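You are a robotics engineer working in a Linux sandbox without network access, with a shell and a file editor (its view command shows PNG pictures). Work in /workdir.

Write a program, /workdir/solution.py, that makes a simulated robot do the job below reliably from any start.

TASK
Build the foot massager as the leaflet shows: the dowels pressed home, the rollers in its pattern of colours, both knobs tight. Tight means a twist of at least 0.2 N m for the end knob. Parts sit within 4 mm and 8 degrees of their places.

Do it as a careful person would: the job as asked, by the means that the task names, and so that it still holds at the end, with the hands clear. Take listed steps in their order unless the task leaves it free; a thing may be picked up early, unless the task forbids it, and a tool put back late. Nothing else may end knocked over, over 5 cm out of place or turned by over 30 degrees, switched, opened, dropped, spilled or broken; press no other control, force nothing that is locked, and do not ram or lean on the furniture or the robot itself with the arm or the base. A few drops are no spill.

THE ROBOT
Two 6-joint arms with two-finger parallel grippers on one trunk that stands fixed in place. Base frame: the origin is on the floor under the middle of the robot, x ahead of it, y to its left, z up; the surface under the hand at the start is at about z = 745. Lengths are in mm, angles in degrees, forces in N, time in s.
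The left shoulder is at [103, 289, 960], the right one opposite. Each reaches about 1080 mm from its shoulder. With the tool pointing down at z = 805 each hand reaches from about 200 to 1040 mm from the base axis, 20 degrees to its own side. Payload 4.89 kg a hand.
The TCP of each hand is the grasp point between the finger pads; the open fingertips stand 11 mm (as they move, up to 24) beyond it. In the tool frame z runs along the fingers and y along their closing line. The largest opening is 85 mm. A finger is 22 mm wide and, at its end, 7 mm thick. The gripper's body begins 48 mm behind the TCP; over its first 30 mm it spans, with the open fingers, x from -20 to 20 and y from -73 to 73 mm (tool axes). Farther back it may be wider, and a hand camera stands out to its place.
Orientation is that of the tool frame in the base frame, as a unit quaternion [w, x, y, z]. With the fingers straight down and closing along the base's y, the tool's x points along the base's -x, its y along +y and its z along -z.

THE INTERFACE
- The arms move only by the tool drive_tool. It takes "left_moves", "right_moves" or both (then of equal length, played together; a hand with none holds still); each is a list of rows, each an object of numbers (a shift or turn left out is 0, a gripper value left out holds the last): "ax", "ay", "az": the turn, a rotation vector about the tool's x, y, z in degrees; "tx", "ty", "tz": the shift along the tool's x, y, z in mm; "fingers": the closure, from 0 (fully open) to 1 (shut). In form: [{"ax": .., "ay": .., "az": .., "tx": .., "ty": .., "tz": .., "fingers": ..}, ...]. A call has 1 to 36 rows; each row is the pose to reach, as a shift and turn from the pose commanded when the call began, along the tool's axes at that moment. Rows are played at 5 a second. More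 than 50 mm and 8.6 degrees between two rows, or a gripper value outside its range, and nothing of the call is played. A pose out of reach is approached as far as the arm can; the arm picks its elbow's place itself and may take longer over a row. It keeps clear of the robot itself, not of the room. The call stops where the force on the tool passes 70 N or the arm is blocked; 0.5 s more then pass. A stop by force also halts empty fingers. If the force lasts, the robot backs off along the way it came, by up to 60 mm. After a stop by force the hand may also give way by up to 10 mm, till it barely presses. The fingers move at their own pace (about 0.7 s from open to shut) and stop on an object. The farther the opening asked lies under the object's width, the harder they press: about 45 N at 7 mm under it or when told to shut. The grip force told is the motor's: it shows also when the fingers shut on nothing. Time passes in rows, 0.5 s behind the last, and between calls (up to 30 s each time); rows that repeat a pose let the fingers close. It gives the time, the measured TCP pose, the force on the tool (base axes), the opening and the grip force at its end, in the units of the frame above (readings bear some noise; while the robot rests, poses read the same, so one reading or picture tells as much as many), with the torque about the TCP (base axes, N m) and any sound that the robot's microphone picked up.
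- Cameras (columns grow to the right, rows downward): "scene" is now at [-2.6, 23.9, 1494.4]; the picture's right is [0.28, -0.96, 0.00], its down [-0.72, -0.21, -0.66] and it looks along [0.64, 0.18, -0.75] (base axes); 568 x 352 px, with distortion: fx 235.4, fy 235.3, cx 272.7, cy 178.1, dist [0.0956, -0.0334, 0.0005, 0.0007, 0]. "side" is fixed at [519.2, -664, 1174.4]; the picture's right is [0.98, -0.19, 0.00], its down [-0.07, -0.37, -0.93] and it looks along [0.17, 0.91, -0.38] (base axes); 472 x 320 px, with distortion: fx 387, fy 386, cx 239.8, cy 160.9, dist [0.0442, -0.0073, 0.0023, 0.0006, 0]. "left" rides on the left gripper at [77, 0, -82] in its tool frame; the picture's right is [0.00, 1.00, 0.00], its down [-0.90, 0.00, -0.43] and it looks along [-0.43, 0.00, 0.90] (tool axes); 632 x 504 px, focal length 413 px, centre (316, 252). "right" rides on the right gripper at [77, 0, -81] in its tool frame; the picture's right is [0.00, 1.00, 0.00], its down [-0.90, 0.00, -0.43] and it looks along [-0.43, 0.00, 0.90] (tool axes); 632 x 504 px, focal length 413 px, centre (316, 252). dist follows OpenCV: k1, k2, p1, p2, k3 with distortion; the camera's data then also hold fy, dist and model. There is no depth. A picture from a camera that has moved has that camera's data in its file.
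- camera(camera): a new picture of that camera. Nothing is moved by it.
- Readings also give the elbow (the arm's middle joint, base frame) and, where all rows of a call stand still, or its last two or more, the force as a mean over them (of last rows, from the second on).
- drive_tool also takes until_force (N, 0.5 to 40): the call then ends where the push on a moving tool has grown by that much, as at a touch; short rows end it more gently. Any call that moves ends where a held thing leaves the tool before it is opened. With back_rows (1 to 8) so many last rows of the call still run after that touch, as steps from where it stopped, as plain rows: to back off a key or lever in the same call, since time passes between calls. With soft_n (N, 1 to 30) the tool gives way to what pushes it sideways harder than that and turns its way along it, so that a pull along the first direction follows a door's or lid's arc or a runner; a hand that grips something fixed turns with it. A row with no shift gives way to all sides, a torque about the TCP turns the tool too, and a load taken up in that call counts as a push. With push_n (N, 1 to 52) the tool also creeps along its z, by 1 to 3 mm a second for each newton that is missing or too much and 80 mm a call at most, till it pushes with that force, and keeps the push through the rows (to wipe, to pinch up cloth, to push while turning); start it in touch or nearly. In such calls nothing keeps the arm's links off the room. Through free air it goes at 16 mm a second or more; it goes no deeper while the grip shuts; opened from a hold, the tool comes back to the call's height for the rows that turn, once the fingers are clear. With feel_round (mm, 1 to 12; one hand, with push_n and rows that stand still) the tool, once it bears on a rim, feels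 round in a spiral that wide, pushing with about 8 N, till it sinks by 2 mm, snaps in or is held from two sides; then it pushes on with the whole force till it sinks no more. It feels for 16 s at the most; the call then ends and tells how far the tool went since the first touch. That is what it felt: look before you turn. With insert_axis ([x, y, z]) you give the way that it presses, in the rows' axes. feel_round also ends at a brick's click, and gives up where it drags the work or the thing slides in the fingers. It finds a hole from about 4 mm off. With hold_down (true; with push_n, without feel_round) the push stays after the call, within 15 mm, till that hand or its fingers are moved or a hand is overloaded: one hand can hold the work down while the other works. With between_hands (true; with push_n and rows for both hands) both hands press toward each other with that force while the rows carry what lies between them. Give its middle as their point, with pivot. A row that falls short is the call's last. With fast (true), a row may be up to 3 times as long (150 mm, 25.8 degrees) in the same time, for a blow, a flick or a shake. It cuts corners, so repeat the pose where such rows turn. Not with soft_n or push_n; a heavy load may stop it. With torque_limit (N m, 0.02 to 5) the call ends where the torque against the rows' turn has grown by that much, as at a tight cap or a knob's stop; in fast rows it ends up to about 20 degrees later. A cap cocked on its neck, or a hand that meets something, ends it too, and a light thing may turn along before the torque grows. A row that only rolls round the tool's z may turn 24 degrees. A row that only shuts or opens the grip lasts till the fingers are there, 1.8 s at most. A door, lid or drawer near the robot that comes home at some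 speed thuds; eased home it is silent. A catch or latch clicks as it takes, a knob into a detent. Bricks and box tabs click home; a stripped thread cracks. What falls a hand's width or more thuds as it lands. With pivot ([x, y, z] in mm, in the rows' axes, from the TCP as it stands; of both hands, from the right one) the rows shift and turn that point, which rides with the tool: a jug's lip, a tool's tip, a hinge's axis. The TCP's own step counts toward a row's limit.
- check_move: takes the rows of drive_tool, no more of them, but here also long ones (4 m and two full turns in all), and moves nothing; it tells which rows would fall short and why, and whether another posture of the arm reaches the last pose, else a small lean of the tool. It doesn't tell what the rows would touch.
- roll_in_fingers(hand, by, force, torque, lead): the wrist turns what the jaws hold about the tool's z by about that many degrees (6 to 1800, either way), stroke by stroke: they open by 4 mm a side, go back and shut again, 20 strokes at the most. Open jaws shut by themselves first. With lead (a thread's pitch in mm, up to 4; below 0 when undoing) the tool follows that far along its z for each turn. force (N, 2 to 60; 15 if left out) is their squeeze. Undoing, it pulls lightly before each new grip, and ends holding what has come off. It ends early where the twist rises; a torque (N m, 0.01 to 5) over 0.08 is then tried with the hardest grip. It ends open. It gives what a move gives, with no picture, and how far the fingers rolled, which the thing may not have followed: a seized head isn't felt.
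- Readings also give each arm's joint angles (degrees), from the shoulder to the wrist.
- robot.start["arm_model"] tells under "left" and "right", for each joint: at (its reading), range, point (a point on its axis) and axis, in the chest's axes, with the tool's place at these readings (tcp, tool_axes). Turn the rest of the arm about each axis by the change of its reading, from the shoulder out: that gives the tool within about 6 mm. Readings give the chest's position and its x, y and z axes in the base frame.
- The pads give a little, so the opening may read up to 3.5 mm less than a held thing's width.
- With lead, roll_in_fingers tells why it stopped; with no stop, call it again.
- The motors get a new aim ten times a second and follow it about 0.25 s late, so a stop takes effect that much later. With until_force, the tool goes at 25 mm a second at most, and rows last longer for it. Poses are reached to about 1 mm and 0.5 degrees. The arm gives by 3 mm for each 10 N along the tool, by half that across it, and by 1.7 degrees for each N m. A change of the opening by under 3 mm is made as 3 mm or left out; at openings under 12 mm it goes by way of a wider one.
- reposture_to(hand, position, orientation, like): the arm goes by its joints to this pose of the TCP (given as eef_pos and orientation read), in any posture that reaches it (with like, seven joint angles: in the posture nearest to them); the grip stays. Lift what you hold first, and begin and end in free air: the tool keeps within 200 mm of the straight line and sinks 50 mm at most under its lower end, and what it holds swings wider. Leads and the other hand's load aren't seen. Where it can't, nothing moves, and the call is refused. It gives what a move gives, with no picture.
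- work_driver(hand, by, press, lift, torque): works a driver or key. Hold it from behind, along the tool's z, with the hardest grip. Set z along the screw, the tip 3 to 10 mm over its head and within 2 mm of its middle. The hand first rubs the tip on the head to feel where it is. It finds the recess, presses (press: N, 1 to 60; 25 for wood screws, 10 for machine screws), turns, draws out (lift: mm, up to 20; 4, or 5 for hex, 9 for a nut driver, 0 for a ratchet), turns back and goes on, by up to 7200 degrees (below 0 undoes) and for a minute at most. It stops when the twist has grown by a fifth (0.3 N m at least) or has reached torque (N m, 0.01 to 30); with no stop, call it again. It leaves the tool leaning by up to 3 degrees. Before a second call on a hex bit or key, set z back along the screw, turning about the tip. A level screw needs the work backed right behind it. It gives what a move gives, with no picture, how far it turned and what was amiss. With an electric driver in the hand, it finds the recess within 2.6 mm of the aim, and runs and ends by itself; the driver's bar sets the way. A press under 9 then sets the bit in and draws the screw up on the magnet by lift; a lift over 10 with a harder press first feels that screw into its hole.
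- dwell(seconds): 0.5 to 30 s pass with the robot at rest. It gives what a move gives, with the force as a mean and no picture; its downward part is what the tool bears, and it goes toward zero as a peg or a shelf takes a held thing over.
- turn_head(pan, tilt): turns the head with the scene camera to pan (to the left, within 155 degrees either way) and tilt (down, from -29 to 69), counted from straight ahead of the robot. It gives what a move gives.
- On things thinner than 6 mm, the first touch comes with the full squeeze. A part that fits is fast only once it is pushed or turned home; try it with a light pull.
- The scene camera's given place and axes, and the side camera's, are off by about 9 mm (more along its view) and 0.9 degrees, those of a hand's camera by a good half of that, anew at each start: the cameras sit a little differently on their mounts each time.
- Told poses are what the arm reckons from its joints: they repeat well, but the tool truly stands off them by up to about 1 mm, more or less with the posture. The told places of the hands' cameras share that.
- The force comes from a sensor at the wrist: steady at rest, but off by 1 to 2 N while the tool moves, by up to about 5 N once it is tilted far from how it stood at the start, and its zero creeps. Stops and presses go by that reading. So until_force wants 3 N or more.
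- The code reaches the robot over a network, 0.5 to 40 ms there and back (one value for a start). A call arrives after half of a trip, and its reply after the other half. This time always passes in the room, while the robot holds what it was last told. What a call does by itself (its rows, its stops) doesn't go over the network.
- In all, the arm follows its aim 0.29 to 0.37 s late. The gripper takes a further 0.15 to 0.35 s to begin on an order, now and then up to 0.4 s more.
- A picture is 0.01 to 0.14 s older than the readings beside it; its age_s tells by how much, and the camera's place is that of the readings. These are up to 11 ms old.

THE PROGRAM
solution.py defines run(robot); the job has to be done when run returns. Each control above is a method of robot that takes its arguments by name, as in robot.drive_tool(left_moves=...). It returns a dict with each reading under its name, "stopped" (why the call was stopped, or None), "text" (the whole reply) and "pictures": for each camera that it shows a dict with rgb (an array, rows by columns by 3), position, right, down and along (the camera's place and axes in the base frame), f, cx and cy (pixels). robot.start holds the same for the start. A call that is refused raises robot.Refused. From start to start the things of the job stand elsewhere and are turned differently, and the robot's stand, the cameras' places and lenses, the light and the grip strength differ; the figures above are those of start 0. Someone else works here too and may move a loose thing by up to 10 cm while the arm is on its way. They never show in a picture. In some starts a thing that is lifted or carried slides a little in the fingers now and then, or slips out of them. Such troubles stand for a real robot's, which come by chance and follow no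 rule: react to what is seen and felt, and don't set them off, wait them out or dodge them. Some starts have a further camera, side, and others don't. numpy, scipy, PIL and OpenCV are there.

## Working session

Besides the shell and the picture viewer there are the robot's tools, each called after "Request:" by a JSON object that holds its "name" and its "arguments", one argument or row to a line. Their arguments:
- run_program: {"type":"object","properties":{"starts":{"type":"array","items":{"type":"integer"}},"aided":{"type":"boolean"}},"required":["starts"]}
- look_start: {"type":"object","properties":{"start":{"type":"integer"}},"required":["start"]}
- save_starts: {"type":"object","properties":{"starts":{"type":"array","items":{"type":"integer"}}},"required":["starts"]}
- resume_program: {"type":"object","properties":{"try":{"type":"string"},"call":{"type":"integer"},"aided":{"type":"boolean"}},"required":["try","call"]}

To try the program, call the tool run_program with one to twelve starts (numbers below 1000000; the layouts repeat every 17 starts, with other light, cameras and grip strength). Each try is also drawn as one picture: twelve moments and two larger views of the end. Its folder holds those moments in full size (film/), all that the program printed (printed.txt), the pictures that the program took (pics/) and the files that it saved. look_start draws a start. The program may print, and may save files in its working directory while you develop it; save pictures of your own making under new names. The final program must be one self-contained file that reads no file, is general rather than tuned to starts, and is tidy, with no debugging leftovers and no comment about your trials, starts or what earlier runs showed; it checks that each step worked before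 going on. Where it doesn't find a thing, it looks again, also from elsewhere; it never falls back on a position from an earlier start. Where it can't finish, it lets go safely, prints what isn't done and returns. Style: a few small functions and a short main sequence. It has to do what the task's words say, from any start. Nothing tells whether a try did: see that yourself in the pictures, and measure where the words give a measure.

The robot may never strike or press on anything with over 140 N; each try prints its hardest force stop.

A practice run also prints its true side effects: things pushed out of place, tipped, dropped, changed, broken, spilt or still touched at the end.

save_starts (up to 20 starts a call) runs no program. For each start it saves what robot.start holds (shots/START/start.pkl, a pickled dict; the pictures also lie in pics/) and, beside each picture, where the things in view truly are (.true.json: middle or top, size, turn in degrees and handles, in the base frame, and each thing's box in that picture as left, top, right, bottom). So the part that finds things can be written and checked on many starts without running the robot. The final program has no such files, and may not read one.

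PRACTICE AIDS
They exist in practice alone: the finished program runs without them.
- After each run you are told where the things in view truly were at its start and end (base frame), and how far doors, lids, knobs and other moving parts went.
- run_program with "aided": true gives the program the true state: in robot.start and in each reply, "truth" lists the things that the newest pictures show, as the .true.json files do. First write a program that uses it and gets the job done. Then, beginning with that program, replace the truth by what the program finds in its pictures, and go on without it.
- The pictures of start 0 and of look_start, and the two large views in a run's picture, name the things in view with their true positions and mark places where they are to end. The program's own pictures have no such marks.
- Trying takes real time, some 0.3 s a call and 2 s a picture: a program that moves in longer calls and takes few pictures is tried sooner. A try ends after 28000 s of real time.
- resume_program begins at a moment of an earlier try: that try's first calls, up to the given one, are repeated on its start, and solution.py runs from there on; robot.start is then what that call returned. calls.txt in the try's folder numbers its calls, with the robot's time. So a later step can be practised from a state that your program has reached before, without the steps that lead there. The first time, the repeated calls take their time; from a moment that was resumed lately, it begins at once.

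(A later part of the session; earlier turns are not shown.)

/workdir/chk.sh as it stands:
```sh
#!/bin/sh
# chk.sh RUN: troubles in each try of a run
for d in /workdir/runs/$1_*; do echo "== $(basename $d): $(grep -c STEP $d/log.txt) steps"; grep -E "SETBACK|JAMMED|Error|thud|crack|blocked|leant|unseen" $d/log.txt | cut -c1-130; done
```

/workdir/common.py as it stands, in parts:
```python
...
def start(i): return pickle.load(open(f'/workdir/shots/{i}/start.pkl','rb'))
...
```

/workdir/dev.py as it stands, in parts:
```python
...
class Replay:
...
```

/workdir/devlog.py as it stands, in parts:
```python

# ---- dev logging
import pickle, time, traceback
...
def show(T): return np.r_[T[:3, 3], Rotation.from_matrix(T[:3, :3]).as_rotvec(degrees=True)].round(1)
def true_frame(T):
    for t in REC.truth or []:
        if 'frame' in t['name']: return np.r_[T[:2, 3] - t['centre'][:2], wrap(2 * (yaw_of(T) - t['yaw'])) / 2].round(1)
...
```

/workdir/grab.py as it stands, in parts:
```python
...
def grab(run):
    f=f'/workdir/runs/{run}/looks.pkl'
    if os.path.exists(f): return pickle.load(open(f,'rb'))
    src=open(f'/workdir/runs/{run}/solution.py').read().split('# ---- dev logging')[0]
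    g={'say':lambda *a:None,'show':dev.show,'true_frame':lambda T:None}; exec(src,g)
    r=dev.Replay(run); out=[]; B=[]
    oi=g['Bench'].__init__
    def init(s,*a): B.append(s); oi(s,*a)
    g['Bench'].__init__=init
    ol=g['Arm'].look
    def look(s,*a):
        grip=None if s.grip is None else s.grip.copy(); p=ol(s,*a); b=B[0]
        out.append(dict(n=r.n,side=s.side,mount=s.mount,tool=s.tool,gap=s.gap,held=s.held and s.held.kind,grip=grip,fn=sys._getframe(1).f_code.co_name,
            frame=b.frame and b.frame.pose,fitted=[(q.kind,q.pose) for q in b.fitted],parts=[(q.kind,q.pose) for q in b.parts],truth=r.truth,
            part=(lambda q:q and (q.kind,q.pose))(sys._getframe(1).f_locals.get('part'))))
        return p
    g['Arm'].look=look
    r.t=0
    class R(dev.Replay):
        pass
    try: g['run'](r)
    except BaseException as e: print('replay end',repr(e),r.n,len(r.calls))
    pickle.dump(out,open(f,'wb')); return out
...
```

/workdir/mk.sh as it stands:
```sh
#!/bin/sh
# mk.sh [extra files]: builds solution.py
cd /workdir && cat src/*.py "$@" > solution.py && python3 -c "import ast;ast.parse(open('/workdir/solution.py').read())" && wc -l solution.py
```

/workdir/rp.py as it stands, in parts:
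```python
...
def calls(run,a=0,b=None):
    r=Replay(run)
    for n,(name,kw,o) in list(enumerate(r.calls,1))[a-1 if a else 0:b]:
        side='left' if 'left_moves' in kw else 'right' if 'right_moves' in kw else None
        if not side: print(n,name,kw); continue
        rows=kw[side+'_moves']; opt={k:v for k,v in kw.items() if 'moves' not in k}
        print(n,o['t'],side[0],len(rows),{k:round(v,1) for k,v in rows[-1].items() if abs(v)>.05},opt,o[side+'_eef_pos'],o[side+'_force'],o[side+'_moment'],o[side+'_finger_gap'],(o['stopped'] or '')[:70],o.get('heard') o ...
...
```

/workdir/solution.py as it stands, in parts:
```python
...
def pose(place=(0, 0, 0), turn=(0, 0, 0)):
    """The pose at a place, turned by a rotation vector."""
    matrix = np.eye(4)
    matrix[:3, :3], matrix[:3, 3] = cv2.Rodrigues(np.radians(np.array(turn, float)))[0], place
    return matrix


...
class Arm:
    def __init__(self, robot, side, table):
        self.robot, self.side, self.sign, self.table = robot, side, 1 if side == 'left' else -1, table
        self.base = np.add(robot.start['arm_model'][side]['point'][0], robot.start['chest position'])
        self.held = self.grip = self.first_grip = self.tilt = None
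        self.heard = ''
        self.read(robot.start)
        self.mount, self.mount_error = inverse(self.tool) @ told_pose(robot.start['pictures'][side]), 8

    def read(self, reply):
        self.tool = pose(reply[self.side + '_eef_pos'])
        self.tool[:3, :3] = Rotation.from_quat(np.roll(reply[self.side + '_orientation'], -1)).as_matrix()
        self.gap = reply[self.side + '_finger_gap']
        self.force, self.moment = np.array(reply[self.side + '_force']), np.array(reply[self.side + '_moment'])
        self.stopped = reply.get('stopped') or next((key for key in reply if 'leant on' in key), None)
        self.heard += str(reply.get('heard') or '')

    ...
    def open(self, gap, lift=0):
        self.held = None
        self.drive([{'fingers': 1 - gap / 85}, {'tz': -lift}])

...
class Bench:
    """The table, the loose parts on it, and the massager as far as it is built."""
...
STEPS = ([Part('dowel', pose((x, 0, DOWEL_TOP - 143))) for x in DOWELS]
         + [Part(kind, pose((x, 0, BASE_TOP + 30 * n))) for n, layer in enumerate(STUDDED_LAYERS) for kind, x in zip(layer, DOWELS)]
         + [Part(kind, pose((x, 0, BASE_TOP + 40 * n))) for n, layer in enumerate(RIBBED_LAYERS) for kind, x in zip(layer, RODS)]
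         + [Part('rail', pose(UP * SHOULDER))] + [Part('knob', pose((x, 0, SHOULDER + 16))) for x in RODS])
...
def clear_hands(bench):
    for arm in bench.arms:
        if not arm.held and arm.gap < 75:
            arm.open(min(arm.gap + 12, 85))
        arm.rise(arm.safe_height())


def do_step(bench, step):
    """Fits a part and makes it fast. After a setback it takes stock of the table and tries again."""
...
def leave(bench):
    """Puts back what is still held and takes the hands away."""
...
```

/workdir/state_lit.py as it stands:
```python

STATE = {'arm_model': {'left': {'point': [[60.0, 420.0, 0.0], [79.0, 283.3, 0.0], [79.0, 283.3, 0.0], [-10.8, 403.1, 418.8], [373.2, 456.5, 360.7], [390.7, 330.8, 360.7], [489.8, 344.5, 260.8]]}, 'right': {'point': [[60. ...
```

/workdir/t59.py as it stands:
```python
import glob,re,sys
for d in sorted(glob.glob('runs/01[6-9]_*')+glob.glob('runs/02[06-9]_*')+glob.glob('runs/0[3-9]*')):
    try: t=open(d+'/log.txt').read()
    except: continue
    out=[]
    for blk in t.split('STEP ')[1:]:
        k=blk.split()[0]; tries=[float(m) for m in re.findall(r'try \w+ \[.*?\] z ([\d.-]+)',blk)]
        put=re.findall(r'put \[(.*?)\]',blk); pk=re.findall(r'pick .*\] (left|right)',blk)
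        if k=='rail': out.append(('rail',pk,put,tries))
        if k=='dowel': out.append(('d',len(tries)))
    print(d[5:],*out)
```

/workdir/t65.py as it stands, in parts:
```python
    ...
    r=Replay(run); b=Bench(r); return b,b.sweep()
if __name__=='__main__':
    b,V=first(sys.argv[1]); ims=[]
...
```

Request:
{"name": "run_program", "arguments": {
  "starts": [52,41,44,45,47,48]
}}

```text
start 52: the program ran to its end; ended at 1013 s after 557 calls; force stops 0; side effects: none; picture: runs/031_start52/film.png
truly, at the start (base frame, mm): massager frame middle [673.0, -333.0, 827.0], turned -135.0 degrees; ribbed roller middle [501.0, -399.0, 765.0], turned 156.0 degrees; ribbed roller middle [991.0, -174.0, 765.0], turned -24.0 degrees; ribbed roller middle [748.0, -352.0, 765.0], turned 35.0 degrees; brown studded roller middle [908.0, -102.0, 760.0], turned 21.0 degrees; red studded roller middle [753.0, -174.0, 760.0], turned -93.0 degrees; brown studded roller middle [573.0, -239.0, 760.0], turned -79.0 degrees; red studded roller middle [552.0, -500.0, 760.0], turned 59.0 degrees; red studded roller middle [822.0, -297.0, 760.0], turned -31.0 degrees; brown studded roller middle [382.0, -511.0, 760.0], turned -164.0 degrees; red studded roller middle [351.0, -594.0, 760.0], turned -101.0 degrees; brown studded roller middle [658.0, -224.0, 760.0], turned 32.0 degrees; ribbed roller middle [904.0, -208.0, 765.0], turned 129.0 degrees; ribbed roller middle [395.0, -431.0, 765.0], turned -30.0 degrees; ribbed roller middle [489.0, -617.0, 765.0], turned -35.0 degrees; side rail middle [911.0, -345.0, 753.0], turned -140.0 degrees
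truly, at the end (base frame, mm): massager frame middle [671.0, -337.0, 827.0], turned -135.0 degrees; ribbed roller middle [728.0, -279.0, 781.0], turned 178.0 degrees; ribbed roller middle [614.0, -394.0, 861.0], turned -25.0 degrees; ribbed roller middle [613.0, -394.0, 821.0], turned -63.0 degrees; brown studded roller middle [690.0, -318.0, 836.0], turned 25.0 degrees; red studded roller middle [689.0, -318.0, 806.0], turned -98.0 degrees; brown studded roller middle [651.0, -356.0, 806.0], turned -68.0 degrees; red studded roller middle [651.0, -356.0, 836.0], turned 106.0 degrees; red studded roller middle [651.0, -356.0, 776.0], turned -41.0 degrees; brown studded roller middle [651.0, -356.0, 866.0], turned -102.0 degrees; red studded roller middle [690.0, -318.0, 866.0], turned -55.0 degrees; brown studded roller middle [689.0, -317.0, 776.0], turned 37.0 degrees; ribbed roller middle [728.0, -279.0, 821.0], turned 127.0 degrees; ribbed roller middle [728.0, -279.0, 861.0], turned 15.0 degrees; ribbed roller middle [614.0, -394.0, 781.0], turned 33.0 degrees; side rail middle [670.0, -337.0, 891.0], turned -135.0 degrees

start 41: the program ran to its end; ended at 1112 s after 584 calls; force stops 0; side effects: none; picture: runs/031_start41/film.png
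truly, at the start (base frame, mm): massager frame middle [766.0, 89.0, 827.0], turned -98.0 degrees; ribbed roller middle [894.0, 254.0, 765.0], turned 168.0 degrees; ribbed roller middle [953.0, 339.0, 765.0], turned -158.0 degrees; ribbed roller middle [989.0, -200.0, 765.0], turned 30.0 degrees; brown studded roller middle [810.0, 273.0, 760.0], turned -42.0 degrees; red studded roller middle [831.0, 389.0, 760.0], turned -146.0 degrees; brown studded roller middle [662.0, -173.0, 760.0], turned 27.0 degrees; red studded roller middle [730.0, -132.0, 760.0], turned 170.0 degrees; red studded roller middle [724.0, 484.0, 760.0], turned 159.0 degrees; brown studded roller middle [758.0, -268.0, 760.0], turned 150.0 degrees; red studded roller middle [675.0, 29.0, 760.0], turned -150.0 degrees; brown studded roller middle [670.0, 249.0, 760.0], turned -10.0 degrees; ribbed roller middle [732.0, 337.0, 765.0], turned -131.0 degrees; ribbed roller middle [847.0, -73.0, 765.0], turned -163.0 degrees; ribbed roller middle [662.0, 178.0, 765.0], turned -22.0 degrees; side rail middle [886.0, 97.0, 753.0], turned 82.0 degrees
truly, at the end (base frame, mm): massager frame middle [769.0, 96.0, 827.0], turned -100.0 degrees; ribbed roller middle [783.0, 175.0, 821.0], turned 119.0 degrees; ribbed roller middle [784.0, 175.0, 861.0], turned 129.0 degrees; ribbed roller middle [755.0, 16.0, 861.0], turned 72.0 degrees; brown studded roller middle [773.0, 122.0, 776.0], turned -106.0 degrees; red studded roller middle [765.0, 69.0, 836.0], turned 124.0 degrees; brown studded roller middle [774.0, 122.0, 836.0], turned -1.0 degrees; red studded roller middle [773.0, 122.0, 806.0], turned -136.0 degrees; red studded roller middle [774.0, 122.0, 866.0], turned 30.0 degrees; brown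 studded roller middle [765.0, 70.0, 866.0], turned -157.0 degrees; red studded roller middle [764.0, 69.0, 776.0], turned 169.0 degrees; brown studded roller middle [765.0, 69.0, 806.0], turned -102.0 degrees; ribbed roller middle [755.0, 16.0, 781.0], turned 151.0 degrees; ribbed roller middle [754.0, 16.0, 821.0], turned -118.0 degrees; ribbed roller middle [783.0, 175.0, 781.0], turned -94.0 degrees; side rail middle [769.0, 96.0, 891.0], turned 80.0 degrees

start 44: the program ran to its end; ended at 1285 s after 660 calls; force stops 0; side effects: none; picture: runs/031_start44/film.png
truly, at the start (base frame, mm): massager frame middle [730.0, 115.0, 827.0], turned -90.0 degrees; ribbed roller middle [632.0, 81.0, 765.0], turned -121.0 degrees; ribbed roller middle [621.0, 430.0, 765.0], turned -157.0 degrees; ribbed roller middle [800.0, 34.0, 765.0], turned -104.0 degrees; brown studded roller middle [768.0, 333.0, 760.0], turned -19.0 degrees; red studded roller middle [801.0, 251.0, 760.0], turned -25.0 degrees; brown studded roller middle [647.0, -1.0, 760.0], turned -51.0 degrees; red studded roller middle [749.0, -72.0, 760.0], turned 27.0 degrees; red studded roller middle [799.0, 109.0, 760.0], turned -49.0 degrees; brown studded roller middle [602.0, -88.0, 760.0], turned 40.0 degrees; red studded roller middle [715.0, -245.0, 760.0], turned -151.0 degrees; brown studded roller middle [906.0, 336.0, 760.0], turned -45.0 degrees; ribbed roller middle [595.0, 290.0, 765.0], turned 75.0 degrees; ribbed roller middle [725.0, -143.0, 765.0], turned -12.0 degrees; ribbed roller middle [1011.0, -182.0, 765.0], turned -95.0 degrees; side rail middle [901.0, 90.0, 753.0], turned -107.0 degrees
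truly, at the end (base frame, mm): massager frame middle [729.0, 113.0, 827.0], turned -91.0 degrees; ribbed roller middle [730.0, 194.0, 781.0], turned -166.0 degrees; ribbed roller middle [730.0, 194.0, 861.0], turned 103.0 degrees; ribbed roller middle [730.0, 194.0, 821.0], turned 63.0 degrees; brown studded roller middle [729.0, 85.0, 806.0], turned -51.0 degrees; red studded roller middle [730.0, 139.0, 806.0], turned -61.0 degrees; brown studded roller middle [730.0, 139.0, 776.0], turned -50.0 degrees; red studded roller middle [729.0, 85.0, 776.0], turned 72.0 degrees; red studded roller middle [729.0, 85.0, 836.0], turned 107.0 degrees; brown studded roller middle [730.0, 139.0, 836.0], turned 29.0 degrees; red studded roller middle [730.0, 139.0, 866.0], turned -106.0 degrees; brown studded roller middle [729.0, 85.0, 866.0], turned -105.0 degrees; ribbed roller middle [728.0, 31.0, 781.0], turned 16.0 degrees; ribbed roller middle [727.0, 31.0, 821.0], turned 41.0 degrees; ribbed roller middle [727.0, 31.0, 861.0], turned -48.0 degrees; side rail middle [729.0, 112.0, 891.0], turned 89.0 degrees
Setback: a red part slipped out of the fingers
Setback: a ribbed part slipped out of the fingers

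start 45: the program ran to its end; ended at 1229 s after 656 calls; force stops 0; side effects: none; picture: runs/031_start45/film.png
truly, at the start (base frame, mm): massager frame middle [691.0, 225.0, 827.0], turned -92.0 degrees; ribbed roller middle [546.0, 188.0, 765.0], turned -88.0 degrees; ribbed roller middle [649.0, 440.0, 765.0], turned 124.0 degrees; ribbed roller middle [653.0, 31.0, 765.0], turned 178.0 degrees; brown studded roller middle [801.0, 555.0, 760.0], turned -51.0 degrees; red studded roller middle [731.0, 567.0, 760.0], turned -105.0 degrees; brown studded roller middle [515.0, 29.0, 760.0], turned 106.0 degrees; red studded roller middle [937.0, -83.0, 760.0], turned 62.0 degrees; red studded roller middle [618.0, 340.0, 760.0], turned 121.0 degrees; brown studded roller middle [757.0, 39.0, 760.0], turned -9.0 degrees; red studded roller middle [590.0, 35.0, 760.0], turned 14.0 degrees; brown studded roller middle [856.0, 112.0, 760.0], turned 72.0 degrees; ribbed roller middle [765.0, 216.0, 765.0], turned 136.0 degrees; ribbed roller middle [555.0, 123.0, 765.0], turned 98.0 degrees; ribbed roller middle [577.0, -85.0, 765.0], turned 91.0 degrees; side rail middle [841.0, 301.0, 753.0], turned -90.0 degrees
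truly, at the end (base frame, mm): massager frame middle [693.0, 223.0, 827.0], turned -92.0 degrees; ribbed roller middle [695.0, 304.0, 781.0], turned 4.0 degrees; ribbed roller middle [690.0, 142.0, 821.0], turned 40.0 degrees; ribbed roller middle [695.0, 303.0, 821.0], turned -106.0 degrees; brown studded roller middle [693.0, 196.0, 866.0], turned 33.0 degrees; red studded roller middle [693.0, 196.0, 836.0], turned 133.0 degrees; brown studded roller middle [693.0, 196.0, 806.0], turned 89.0 degrees; red studded roller middle [694.0, 250.0, 866.0], turned 105.0 degrees; red studded roller middle [692.0, 196.0, 776.0], turned 78.0 degrees; brown studded roller middle [694.0, 250.0, 776.0], turned -30.0 degrees; red studded roller middle [694.0, 250.0, 806.0], turned -3.0 degrees; brown studded roller middle [694.0, 250.0, 836.0], turned 38.0 degrees; ribbed roller middle [690.0, 142.0, 861.0], turned -60.0 degrees; ribbed roller middle [690.0, 142.0, 781.0], turned 40.0 degrees; ribbed roller middle [695.0, 304.0, 861.0], turned 177.0 degrees; side rail middle [693.0, 223.0, 891.0], turned 88.0 degrees
Setback: a brown part slipped out of the fingers

start 47: the program ran to its end; ended at 1131 s after 604 calls; force stops 0; side effects: none; picture: runs/031_start47/film.png
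truly, at the start (base frame, mm): massager frame middle [713.0, 173.0, 827.0], turned -89.0 degrees; ribbed roller middle [795.0, 165.0, 765.0], turned -146.0 degrees; ribbed roller middle [808.0, 546.0, 765.0], turned 25.0 degrees; ribbed roller middle [571.0, -127.0, 765.0], turned 27.0 degrees; brown studded roller middle [751.0, 450.0, 760.0], turned 3.0 degrees; red studded roller middle [582.0, 233.0, 760.0], turned -76.0 degrees; brown studded roller middle [677.0, -9.0, 760.0], turned -75.0 degrees; red studded roller middle [599.0, -53.0, 760.0], turned -62.0 degrees; red studded roller middle [738.0, 9.0, 760.0], turned -5.0 degrees; brown studded roller middle [638.0, 51.0, 760.0], turned -89.0 degrees; red studded roller middle [921.0, 196.0, 760.0], turned 158.0 degrees; brown studded roller middle [611.0, 314.0, 760.0], turned 101.0 degrees; ribbed roller middle [696.0, 357.0, 765.0], turned -142.0 degrees; ribbed roller middle [735.0, -82.0, 765.0], turned -157.0 degrees; ribbed roller middle [565.0, 25.0, 765.0], turned 15.0 degrees; side rail middle [877.0, 386.0, 753.0], turned 76.0 degrees
truly, at the end (base frame, mm): massager frame middle [715.0, 173.0, 827.0], turned -91.0 degrees; ribbed roller middle [717.0, 254.0, 861.0], turned -76.0 degrees; ribbed roller middle [713.0, 92.0, 861.0], turned -108.0 degrees; ribbed roller middle [714.0, 92.0, 821.0], turned -5.0 degrees; brown studded roller middle [716.0, 146.0, 866.0], turned -72.0 degrees; red studded roller middle [715.0, 146.0, 776.0], turned -39.0 degrees; brown studded roller middle [716.0, 200.0, 836.0], turned -90.0 degrees; red studded roller middle [715.0, 146.0, 836.0], turned -93.0 degrees; red studded roller middle [716.0, 200.0, 806.0], turned -27.0 degrees; brown studded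 roller middle [715.0, 200.0, 776.0], turned -125.0 degrees; red studded roller middle [715.0, 200.0, 866.0], turned 129.0 degrees; brown studded roller middle [715.0, 146.0, 806.0], turned 65.0 degrees; ribbed roller middle [716.0, 254.0, 781.0], turned 166.0 degrees; ribbed roller middle [716.0, 254.0, 821.0], turned 167.0 degrees; ribbed roller middle [714.0, 92.0, 781.0], turned -9.0 degrees; side rail middle [716.0, 173.0, 891.0], turned -91.0 degrees
Setback: the fingers missed a red part

start 48: the program ran to its end; ended at 1372 s after 749 calls; force stops 0; side effects: none; picture: runs/031_start48/film.png
truly, at the start (base frame, mm): massager frame middle [683.0, 104.0, 827.0], turned -94.0 degrees; ribbed roller middle [576.0, 18.0, 765.0], turned -176.0 degrees; ribbed roller middle [884.0, 258.0, 765.0], turned 7.0 degrees; ribbed roller middle [728.0, -199.0, 765.0], turned -98.0 degrees; brown studded roller middle [580.0, 391.0, 760.0], turned 166.0 degrees; red studded roller middle [597.0, 291.0, 760.0], turned 90.0 degrees; brown studded roller middle [535.0, -153.0, 760.0], turned 70.0 degrees; red studded roller middle [718.0, -137.0, 760.0], turned 95.0 degrees; red studded roller middle [733.0, 378.0, 760.0], turned 165.0 degrees; brown studded roller middle [604.0, -105.0, 760.0], turned -82.0 degrees; red studded roller middle [632.0, -190.0, 760.0], turned -176.0 degrees; brown studded roller middle [679.0, 444.0, 760.0], turned -125.0 degrees; ribbed roller middle [501.0, 135.0, 765.0], turned -114.0 degrees; ribbed roller middle [683.0, -74.0, 765.0], turned -9.0 degrees; ribbed roller middle [572.0, 97.0, 765.0], turned -49.0 degrees; side rail middle [799.0, 111.0, 753.0], turned 86.0 degrees
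truly, at the end (base frame, mm): massager frame middle [686.0, 103.0, 827.0], turned -95.0 degrees; ribbed roller middle [679.0, 22.0, 781.0], turned 156.0 degrees; ribbed roller middle [693.0, 183.0, 861.0], turned -58.0 degrees; ribbed roller middle [679.0, 22.0, 821.0], turned -50.0 degrees; brown studded roller middle [688.0, 129.0, 836.0], turned 102.0 degrees; red studded roller middle [684.0, 75.0, 836.0], turned 26.0 degrees; brown studded roller middle [684.0, 75.0, 806.0], turned 57.0 degrees; red studded roller middle [684.0, 75.0, 776.0], turned 83.0 degrees; red studded roller middle [689.0, 129.0, 866.0], turned 101.0 degrees; brown studded roller middle [688.0, 129.0, 776.0], turned -63.0 degrees; red studded roller middle [689.0, 129.0, 806.0], turned -159.0 degrees; brown studded roller middle [684.0, 76.0, 866.0], turned 95.0 degrees; ribbed roller middle [693.0, 183.0, 821.0], turned -108.0 degrees; ribbed roller middle [679.0, 22.0, 861.0], turned 45.0 degrees; ribbed roller middle [693.0, 183.0, 781.0], turned -103.0 degrees; side rail middle [687.0, 102.0, 891.0], turned 85.0 degrees
Setback: a brown part slipped out of the fingers
Setback: a ribbed part slipped out of the fingers
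Setback: a ribbed part was no longer in its place
Setback: a ribbed part slipped out of the fingers
```

```bash
cd /workdir
./chk.sh 031 | grep -v "thud\|SETBACK"; grep -m14 -E "touch|press|pinch" runs/031_start47/log.txt | cut -c1-100; python3 t59.py | grep ^031 | cut -c1-200
cat > mkstate.py <<'E'
# mkstate.py RUN NMAX: state_lit.py with the bench's state by call NMAX
import pickle,numpy as np,dev,sys,os
def bench_at(run,nmax):
    src=open(f'/workdir/runs/{run}/solution.py').read().split('# ---- dev logging')[0]
    g={'say':lambda *a:None,'show':dev.show,'true_frame':lambda T:None,'print':lambda *a:None}; exec(src,g)
    r=dev.Replay(run); r.calls=r.calls[:nmax]; r.t=0; B=[]; oi=g['Bench'].__init__
    def init(s,*a): B.append(s); oi(s,*a)
    g['Bench'].__init__=init
    try: g['run'](r)
    except dev.Replay.End as e: print(e)
    return r,B[0]
if __name__=='__main__':
    r,b=bench_at(sys.argv[1],int(sys.argv[2]))
    st=dict(arm_model={k:{'point':np.array(v['point']).tolist()} for k,v in r.start['arm_model'].items()},chest=list(r.start['chest position']),
        mounts={a.side:a.mount.tolist() for a in b.arms},frame=b.frame.pose.tolist(),table=b.table.tolist(),middle=float(b.middle),done=len(b.fitted))
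    open(sys.argv[3] if len(sys.argv)>3 else '/workdir/state_lit.py','w').write('\nSTATE = '+repr(st)+'\n')
E
cat > cont.py <<'E'

def begin(robot):
    robot.start = dict(robot.start, arm_model=STATE['arm_model'], pictures={s: robot.camera(camera=s)['pictures'][s] for s in ('left', 'right', 'scene')})
    robot.start['chest position'] = STATE['chest']
    bench = Bench(robot); bench.table[:], bench.middle = STATE['table'], STATE['middle']
    for arm in bench.arms: arm.mount, arm.mount_error = np.array(STATE['mounts'][arm.side]), 1.5
    bench.strangers, bench.fitted, bench.surveys = np.zeros((0, 4)), STEPS[:STATE['done']], 1
    clear_hands(bench)
    return bench
def run(robot):
    bench = begin(robot)
    print(do_step(bench, STEPS[STATE['done']]))
    leave(bench)
E
(python3 mkstate.py 028_start41 329 st41.py; python3 mkstate.py 028_start44 297 st44.py) & (python3 mkstate.py 028_start45 433 st45.py; python3 mkstate.py 028_start48 237 st48.py); wait; ./mk.sh st41.py cont.py devlog.py
```

```text
== 031_start41: 19 steps
== 031_start44: 19 steps
== 031_start45: 19 steps
== 031_start47: 19 steps
== 031_start48: 19 steps
  unseen 0.35
== 031_start52: 19 steps
  touch [ 0.01 -0.13  0.48] [ 0.2 -0.3  0.9]
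  press [ 0.41 -0.23  0.48] [-0.1  0.1  6.3] 
  press [0.11 0.37 0.48] [-0.3 -0.7 10.4] 
  press [ 1.01 -0.13  0.48] [-0.2 -0.3 16.4] 
  press [0.61 0.07 0.48] [-0.1 -0.3 19.9] 
  press [ 0.61 -0.53  0.48] [ 0.1  0.5 23.5] 
  press [-0.39  0.07  0.48] [ 0.4 -0.1 29.8] 
  press [0.51 0.07 0.48] [ 0.5 -0.3 32.8] 
  press [ 0.41 -0.13  0.38] [ 0.3 -0.4 39.4] 
  press [ 0.21 -0.63  0.18] [ 0.7  0.6 42.5] 
  press [0.41 0.17 0.38] [ 0.5 -0.3 48.5] 
  pinch 11.6 [-0.4 -0.3  0.6]
  pinch 11.9 [-0.4 -0.1  0.7]
  touch [ 0.74 -0.27  5.12] [-0.2 -0.3  0.5]
031_start41 ('d', 2) ('d', 2) ('rail', ['left'], ['-98.  -0.'], [138.1, 138.1])
031_start44 ('d', 2) ('d', 2) ('rail', ['left'], ['-90.  -0.'], [137.1, 137.1])
031_start45 ('d', 2) ('d', 2) ('rail', ['left'], ['-91.  -0.'], [137.7, 137.7])
031_start47 ('d', 2) ('d', 2) ('rail', ['left'], ['-89.  -0.'], [136.8, 136.7])
031_start48 ('d', 2) ('d', 2) ('rail', ['left'], ['-94.  -0.'], [137.0, 136.9])
031_start52 ('d', 2) ('d', 2) ('rail', ['right'], ['45. -0.'], [138.4, 138.4])
diverged at 329
diverged at 433
diverged at 297
diverged at 237
1308 solution.py
```

Request:
{"name": "resume_program", "arguments": {
  "try": "runs/028_start41",
  "call": 329
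}}

```text
start 41: the program ran to its end; ended at 673 s after 51 calls; force stops 0; side effects: none; picture: runs/032_start41/film.png
truly, at the start (base frame, mm): massager frame middle [766.0, 89.0, 827.0], turned -98.0 degrees; ribbed roller middle [894.0, 254.0, 765.0], turned 168.0 degrees; ribbed roller middle [953.0, 339.0, 765.0], turned -158.0 degrees; ribbed roller middle [989.0, -200.0, 765.0], turned 30.0 degrees; brown studded roller middle [810.0, 273.0, 760.0], turned -42.0 degrees; red studded roller middle [831.0, 389.0, 760.0], turned -146.0 degrees; brown studded roller middle [662.0, -173.0, 760.0], turned 27.0 degrees; red studded roller middle [730.0, -132.0, 760.0], turned 170.0 degrees; red studded roller middle [724.0, 484.0, 760.0], turned 159.0 degrees; brown studded roller middle [758.0, -268.0, 760.0], turned 150.0 degrees; red studded roller middle [675.0, 29.0, 760.0], turned -150.0 degrees; brown studded roller middle [670.0, 249.0, 760.0], turned -10.0 degrees; ribbed roller middle [732.0, 337.0, 765.0], turned -131.0 degrees; ribbed roller middle [847.0, -73.0, 765.0], turned -163.0 degrees; ribbed roller middle [662.0, 178.0, 765.0], turned -22.0 degrees; side rail middle [886.0, 97.0, 753.0], turned 82.0 degrees
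truly, at the end (base frame, mm): massager frame middle [765.0, 90.0, 827.0], turned -98.0 degrees; ribbed roller middle [776.0, 171.0, 821.0], turned 122.0 degrees; ribbed roller middle [934.0, 93.0, 764.0], turned 4.0 degrees; ribbed roller middle [776.0, 170.0, 861.0], turned 97.0 degrees; brown studded roller middle [769.0, 117.0, 776.0], turned -107.0 degrees; red studded roller middle [762.0, 63.0, 836.0], turned 125.0 degrees; brown studded roller middle [768.0, 117.0, 836.0], turned 5.0 degrees; red studded roller middle [768.0, 117.0, 806.0], turned -131.0 degrees; red studded roller middle [769.0, 116.0, 866.0], turned 34.0 degrees; brown studded roller middle [762.0, 64.0, 866.0], turned -158.0 degrees; red studded roller middle [761.0, 63.0, 776.0], turned 172.0 degrees; brown studded roller middle [762.0, 63.0, 806.0], turned -102.0 degrees; ribbed roller middle [755.0, 10.0, 781.0], turned 155.0 degrees; ribbed roller middle [755.0, 10.0, 821.0], turned -124.0 degrees; ribbed roller middle [776.0, 171.0, 781.0], turned -88.0 degrees; side rail middle [886.0, 97.0, 753.0], turned 82.0 degrees
True
```

```bash
cd /workdir && python3 - <<'E'
s=open('cont.py').read()
s=s.replace("    print(do_step(bench, STEPS[STATE['done']]))\n","""    last = max(n for n, step in enumerate(STEPS) if step.kind == STEPS[STATE['done']].kind)
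    print(all(do_step(bench, step) for step in STEPS[STATE['done']:last + 1]))
""")
open('cont.py','w').write(s)
E
./mk.sh st41.py cont.py devlog.py
```

```text
1309 solution.py
```

Request:
{"name": "resume_program", "arguments": {
  "try": "runs/028_start41",
  "call": 329
}}

```text
start 41: the program ran to its end; ended at 1158 s after 348 calls; force stops 0; side effects: none; picture: runs/033_start41/film.png
truly, at the start (base frame, mm): massager frame middle [766.0, 89.0, 827.0], turned -98.0 degrees; ribbed roller middle [894.0, 254.0, 765.0], turned 168.0 degrees; ribbed roller middle [953.0, 339.0, 765.0], turned -158.0 degrees; ribbed roller middle [989.0, -200.0, 765.0], turned 30.0 degrees; brown studded roller middle [810.0, 273.0, 760.0], turned -42.0 degrees; red studded roller middle [831.0, 389.0, 760.0], turned -146.0 degrees; brown studded roller middle [662.0, -173.0, 760.0], turned 27.0 degrees; red studded roller middle [730.0, -132.0, 760.0], turned 170.0 degrees; red studded roller middle [724.0, 484.0, 760.0], turned 159.0 degrees; brown studded roller middle [758.0, -268.0, 760.0], turned 150.0 degrees; red studded roller middle [675.0, 29.0, 760.0], turned -150.0 degrees; brown studded roller middle [670.0, 249.0, 760.0], turned -10.0 degrees; ribbed roller middle [732.0, 337.0, 765.0], turned -131.0 degrees; ribbed roller middle [847.0, -73.0, 765.0], turned -163.0 degrees; ribbed roller middle [662.0, 178.0, 765.0], turned -22.0 degrees; side rail middle [886.0, 97.0, 753.0], turned 82.0 degrees
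truly, at the end (base frame, mm): massager frame middle [765.0, 90.0, 827.0], turned -98.0 degrees; ribbed roller middle [776.0, 170.0, 821.0], turned 122.0 degrees; ribbed roller middle [1004.0, 210.0, 771.0], turned 31.0 degrees; ribbed roller middle [776.0, 170.0, 861.0], turned 97.0 degrees; brown studded roller middle [769.0, 117.0, 776.0], turned -107.0 degrees; red studded roller middle [762.0, 63.0, 836.0], turned 125.0 degrees; brown studded roller middle [768.0, 116.0, 836.0], turned 5.0 degrees; red studded roller middle [768.0, 116.0, 806.0], turned -131.0 degrees; red studded roller middle [769.0, 116.0, 866.0], turned 34.0 degrees; brown studded roller middle [762.0, 64.0, 866.0], turned -158.0 degrees; red studded roller middle [761.0, 63.0, 776.0], turned 172.0 degrees; brown studded roller middle [762.0, 63.0, 806.0], turned -102.0 degrees; ribbed roller middle [755.0, 10.0, 781.0], turned 155.0 degrees; ribbed roller middle [755.0, 10.0, 821.0], turned -124.0 degrees; ribbed roller middle [776.0, 170.0, 781.0], turned -88.0 degrees; side rail middle [887.0, 97.0, 753.0], turned 81.0 degrees
Setback: no ribbed part was found
Setback: no ribbed part was found
Setback: no ribbed part was found
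Setback: no ribbed part was found
Setback: no ribbed part was found
Setback: no ribbed part was found
Setback: no ribbed part could be reached
Setback: no ribbed part was found
Setback: no ribbed part was found
Setback: no ribbed part was found
False
```

```bash
cd /workdir && grep -E "SETBACK|relay|pick|down|leant|unseen|Error" runs/033_start41/log.txt | cut -c1-140; ./mk.sh st44.py cont.py devlog.py
```

```text
 pick ribbed 0 [ 988.15 -199.72  745.  ] right [  0. -28.]
SETBACK 51 no ribbed part was found
SETBACK 81 no ribbed part was found
SETBACK 111 no ribbed part was found
SETBACK 141 no ribbed part was found
SETBACK 171 no ribbed part was found
SETBACK 200 no ribbed part was found
 relay 0 inf inf
SETBACK 230 no ribbed part could be reached
SETBACK 269 no ribbed part was found
SETBACK 307 no ribbed part was found
SETBACK 346 no ribbed part was found
1309 solution.py
```

Request:
{"name": "resume_program", "arguments": {
  "try": "runs/028_start44",
  "call": 297
}}

```text
start 44: the program ran to its end; ended at 841 s after 147 calls; force stops 0; side effects: none; picture: runs/034_start44/film.png
truly, at the start (base frame, mm): massager frame middle [730.0, 115.0, 827.0], turned -90.0 degrees; ribbed roller middle [632.0, 81.0, 765.0], turned -121.0 degrees; ribbed roller middle [621.0, 430.0, 765.0], turned -157.0 degrees; ribbed roller middle [800.0, 34.0, 765.0], turned -104.0 degrees; brown studded roller middle [768.0, 333.0, 760.0], turned -19.0 degrees; red studded roller middle [801.0, 251.0, 760.0], turned -25.0 degrees; brown studded roller middle [647.0, -1.0, 760.0], turned -51.0 degrees; red studded roller middle [749.0, -72.0, 760.0], turned 27.0 degrees; red studded roller middle [799.0, 109.0, 760.0], turned -49.0 degrees; brown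 studded roller middle [602.0, -88.0, 760.0], turned 40.0 degrees; red studded roller middle [715.0, -245.0, 760.0], turned -151.0 degrees; brown studded roller middle [906.0, 336.0, 760.0], turned -45.0 degrees; ribbed roller middle [595.0, 290.0, 765.0], turned 75.0 degrees; ribbed roller middle [725.0, -143.0, 765.0], turned -12.0 degrees; ribbed roller middle [1011.0, -182.0, 765.0], turned -95.0 degrees; side rail middle [901.0, 90.0, 753.0], turned -107.0 degrees
truly, at the end (base frame, mm): massager frame middle [729.0, 116.0, 827.0], turned -90.0 degrees; ribbed roller middle [729.0, 197.0, 781.0], turned -162.0 degrees; ribbed roller middle [729.0, 35.0, 821.0], turned 24.0 degrees; ribbed roller middle [730.0, 197.0, 821.0], turned 58.0 degrees; brown studded roller middle [729.0, 143.0, 836.0], turned -60.0 degrees; red studded roller middle [729.0, 89.0, 776.0], turned -65.0 degrees; brown studded roller middle [730.0, 143.0, 776.0], turned -58.0 degrees; red studded roller middle [730.0, 143.0, 806.0], turned 72.0 degrees; red studded roller middle [730.0, 90.0, 836.0], turned -70.0 degrees; brown studded roller middle [730.0, 89.0, 806.0], turned 65.0 degrees; red studded roller middle [729.0, 143.0, 866.0], turned -114.0 degrees; brown studded roller middle [730.0, 90.0, 866.0], turned -106.0 degrees; ribbed roller middle [729.0, 35.0, 861.0], turned 127.0 degrees; ribbed roller middle [729.0, 36.0, 781.0], turned 44.0 degrees; ribbed roller middle [729.0, 197.0, 861.0], turned -34.0 degrees; side rail middle [901.0, 90.0, 753.0], turned -107.0 degrees
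True
```

```bash
cd /workdir && grep -E "SETBACK|relay|pick|down|leant|unseen|Error" runs/034_start44/log.txt | cut -c1-140
```

```text
 pick ribbed 0 [ 725.26 -143.59  745.  ] right [15. -0.]
 pick ribbed 0 [799.58  33.66 745.  ] left [-225.   -0.]
 pick ribbed 0 [617.15 446.52 745.  ] left [ 75. -14.]
 pick ribbed 0 [1010.56 -181.87  745.  ] right [ 15. -28.]
 pick ribbed 1 [804.33 537.39 745.  ] left [-52.  50.]
  down ribbed [804.6 458.4 744.5  -0.4  -0.4  30. ] [1.3 1.9 4.3]
 pick ribbed 0 [804.62 458.42 745.  ] left [ 60. -21.]
```

```bash
cd /workdir && ls && wc -l src/* && cat mk.sh final.sh chk.sh
```

```text
cal.pkl
cal1.py
cal2.py
chk.sh
common.py
cont.py
dev.py
devlog.py
e1.py
e2.py
e3.py
e4.py
e5.py
e6.py
e7.py
ed.py
exp1.py
exp10.py
exp11.py
exp12.py
exp13.py
exp2.py
exp3.py
exp4.py
exp5.py
exp6.py
exp7.py
exp8.py
exp9.py
final.sh
grab.py
lib0.py
mk.sh
mkstate.py
pics
rp.py
runs
shots
solution.py
src
src_018
src_020
src_026
st.py
st41.py
st44.py
st45.py
st48.py
start0
state.pkl
state_lit.py
stats.py
t1.py
t10.py
t11.py
t12.py
t13.py
t13m.py
t14.py
t15.py
t16.py
t17.py
t18.py
t2.py
t20.py
t21.py
t22.py
t23.py
t24.py
t25.py
t26.py
t27.py
t28.py
t29.py
t3.py
t30.py
t31.py
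t32.py
t33.py
t34.py
t35.py
t36.py
t37.py
t38.py
t39.py
t4.py
t40.py
t41.py
t42.py
t43.py
t44.py
t45.py
t46.py
t47.py
t48.py
t49.py
t5.py
t50.py
t51.py
t52.py
t53.py
t54.py
t55.py
t56.py
t57.py
t58.py
t59.py
t6.py
t60.py
t61.py
t62.py
t63.py
t64.py
t65.py
t66.py
t67.py
t7.py
t8.py
t9.py
tones.pkl
tri.py
v
vis.py
   89 src/a_head.py
  124 src/b_vision.py
  276 src/c_parts.py
  200 src/d_arm.py
  163 src/e_bench.py
  408 src/f_job.py
 1260 total
#!/bin/sh
# mk.sh [extra files]: builds solution.py
cd /workdir && cat src/*.py "$@" > solution.py && python3 -c "import ast;ast.parse(open('/workdir/solution.py').read())" && wc -l solution.py
#!/bin/sh
cd /workdir && cat src/*.py | grep -v '# DEV$' > solution.py && python3 -c "import ast;ast.parse(open('/workdir/solution.py').read())" && wc -l solution.py
#!/bin/sh
# chk.sh RUN: troubles in each try of a run
for d in /workdir/runs/$1_*; do echo "== $(basename $d): $(grep -c STEP $d/log.txt) steps"; grep -E "SETBACK|JAMMED|Error|thud|crack|blocked|leant|unseen" $d/log.txt | cut -c1-130; done
```

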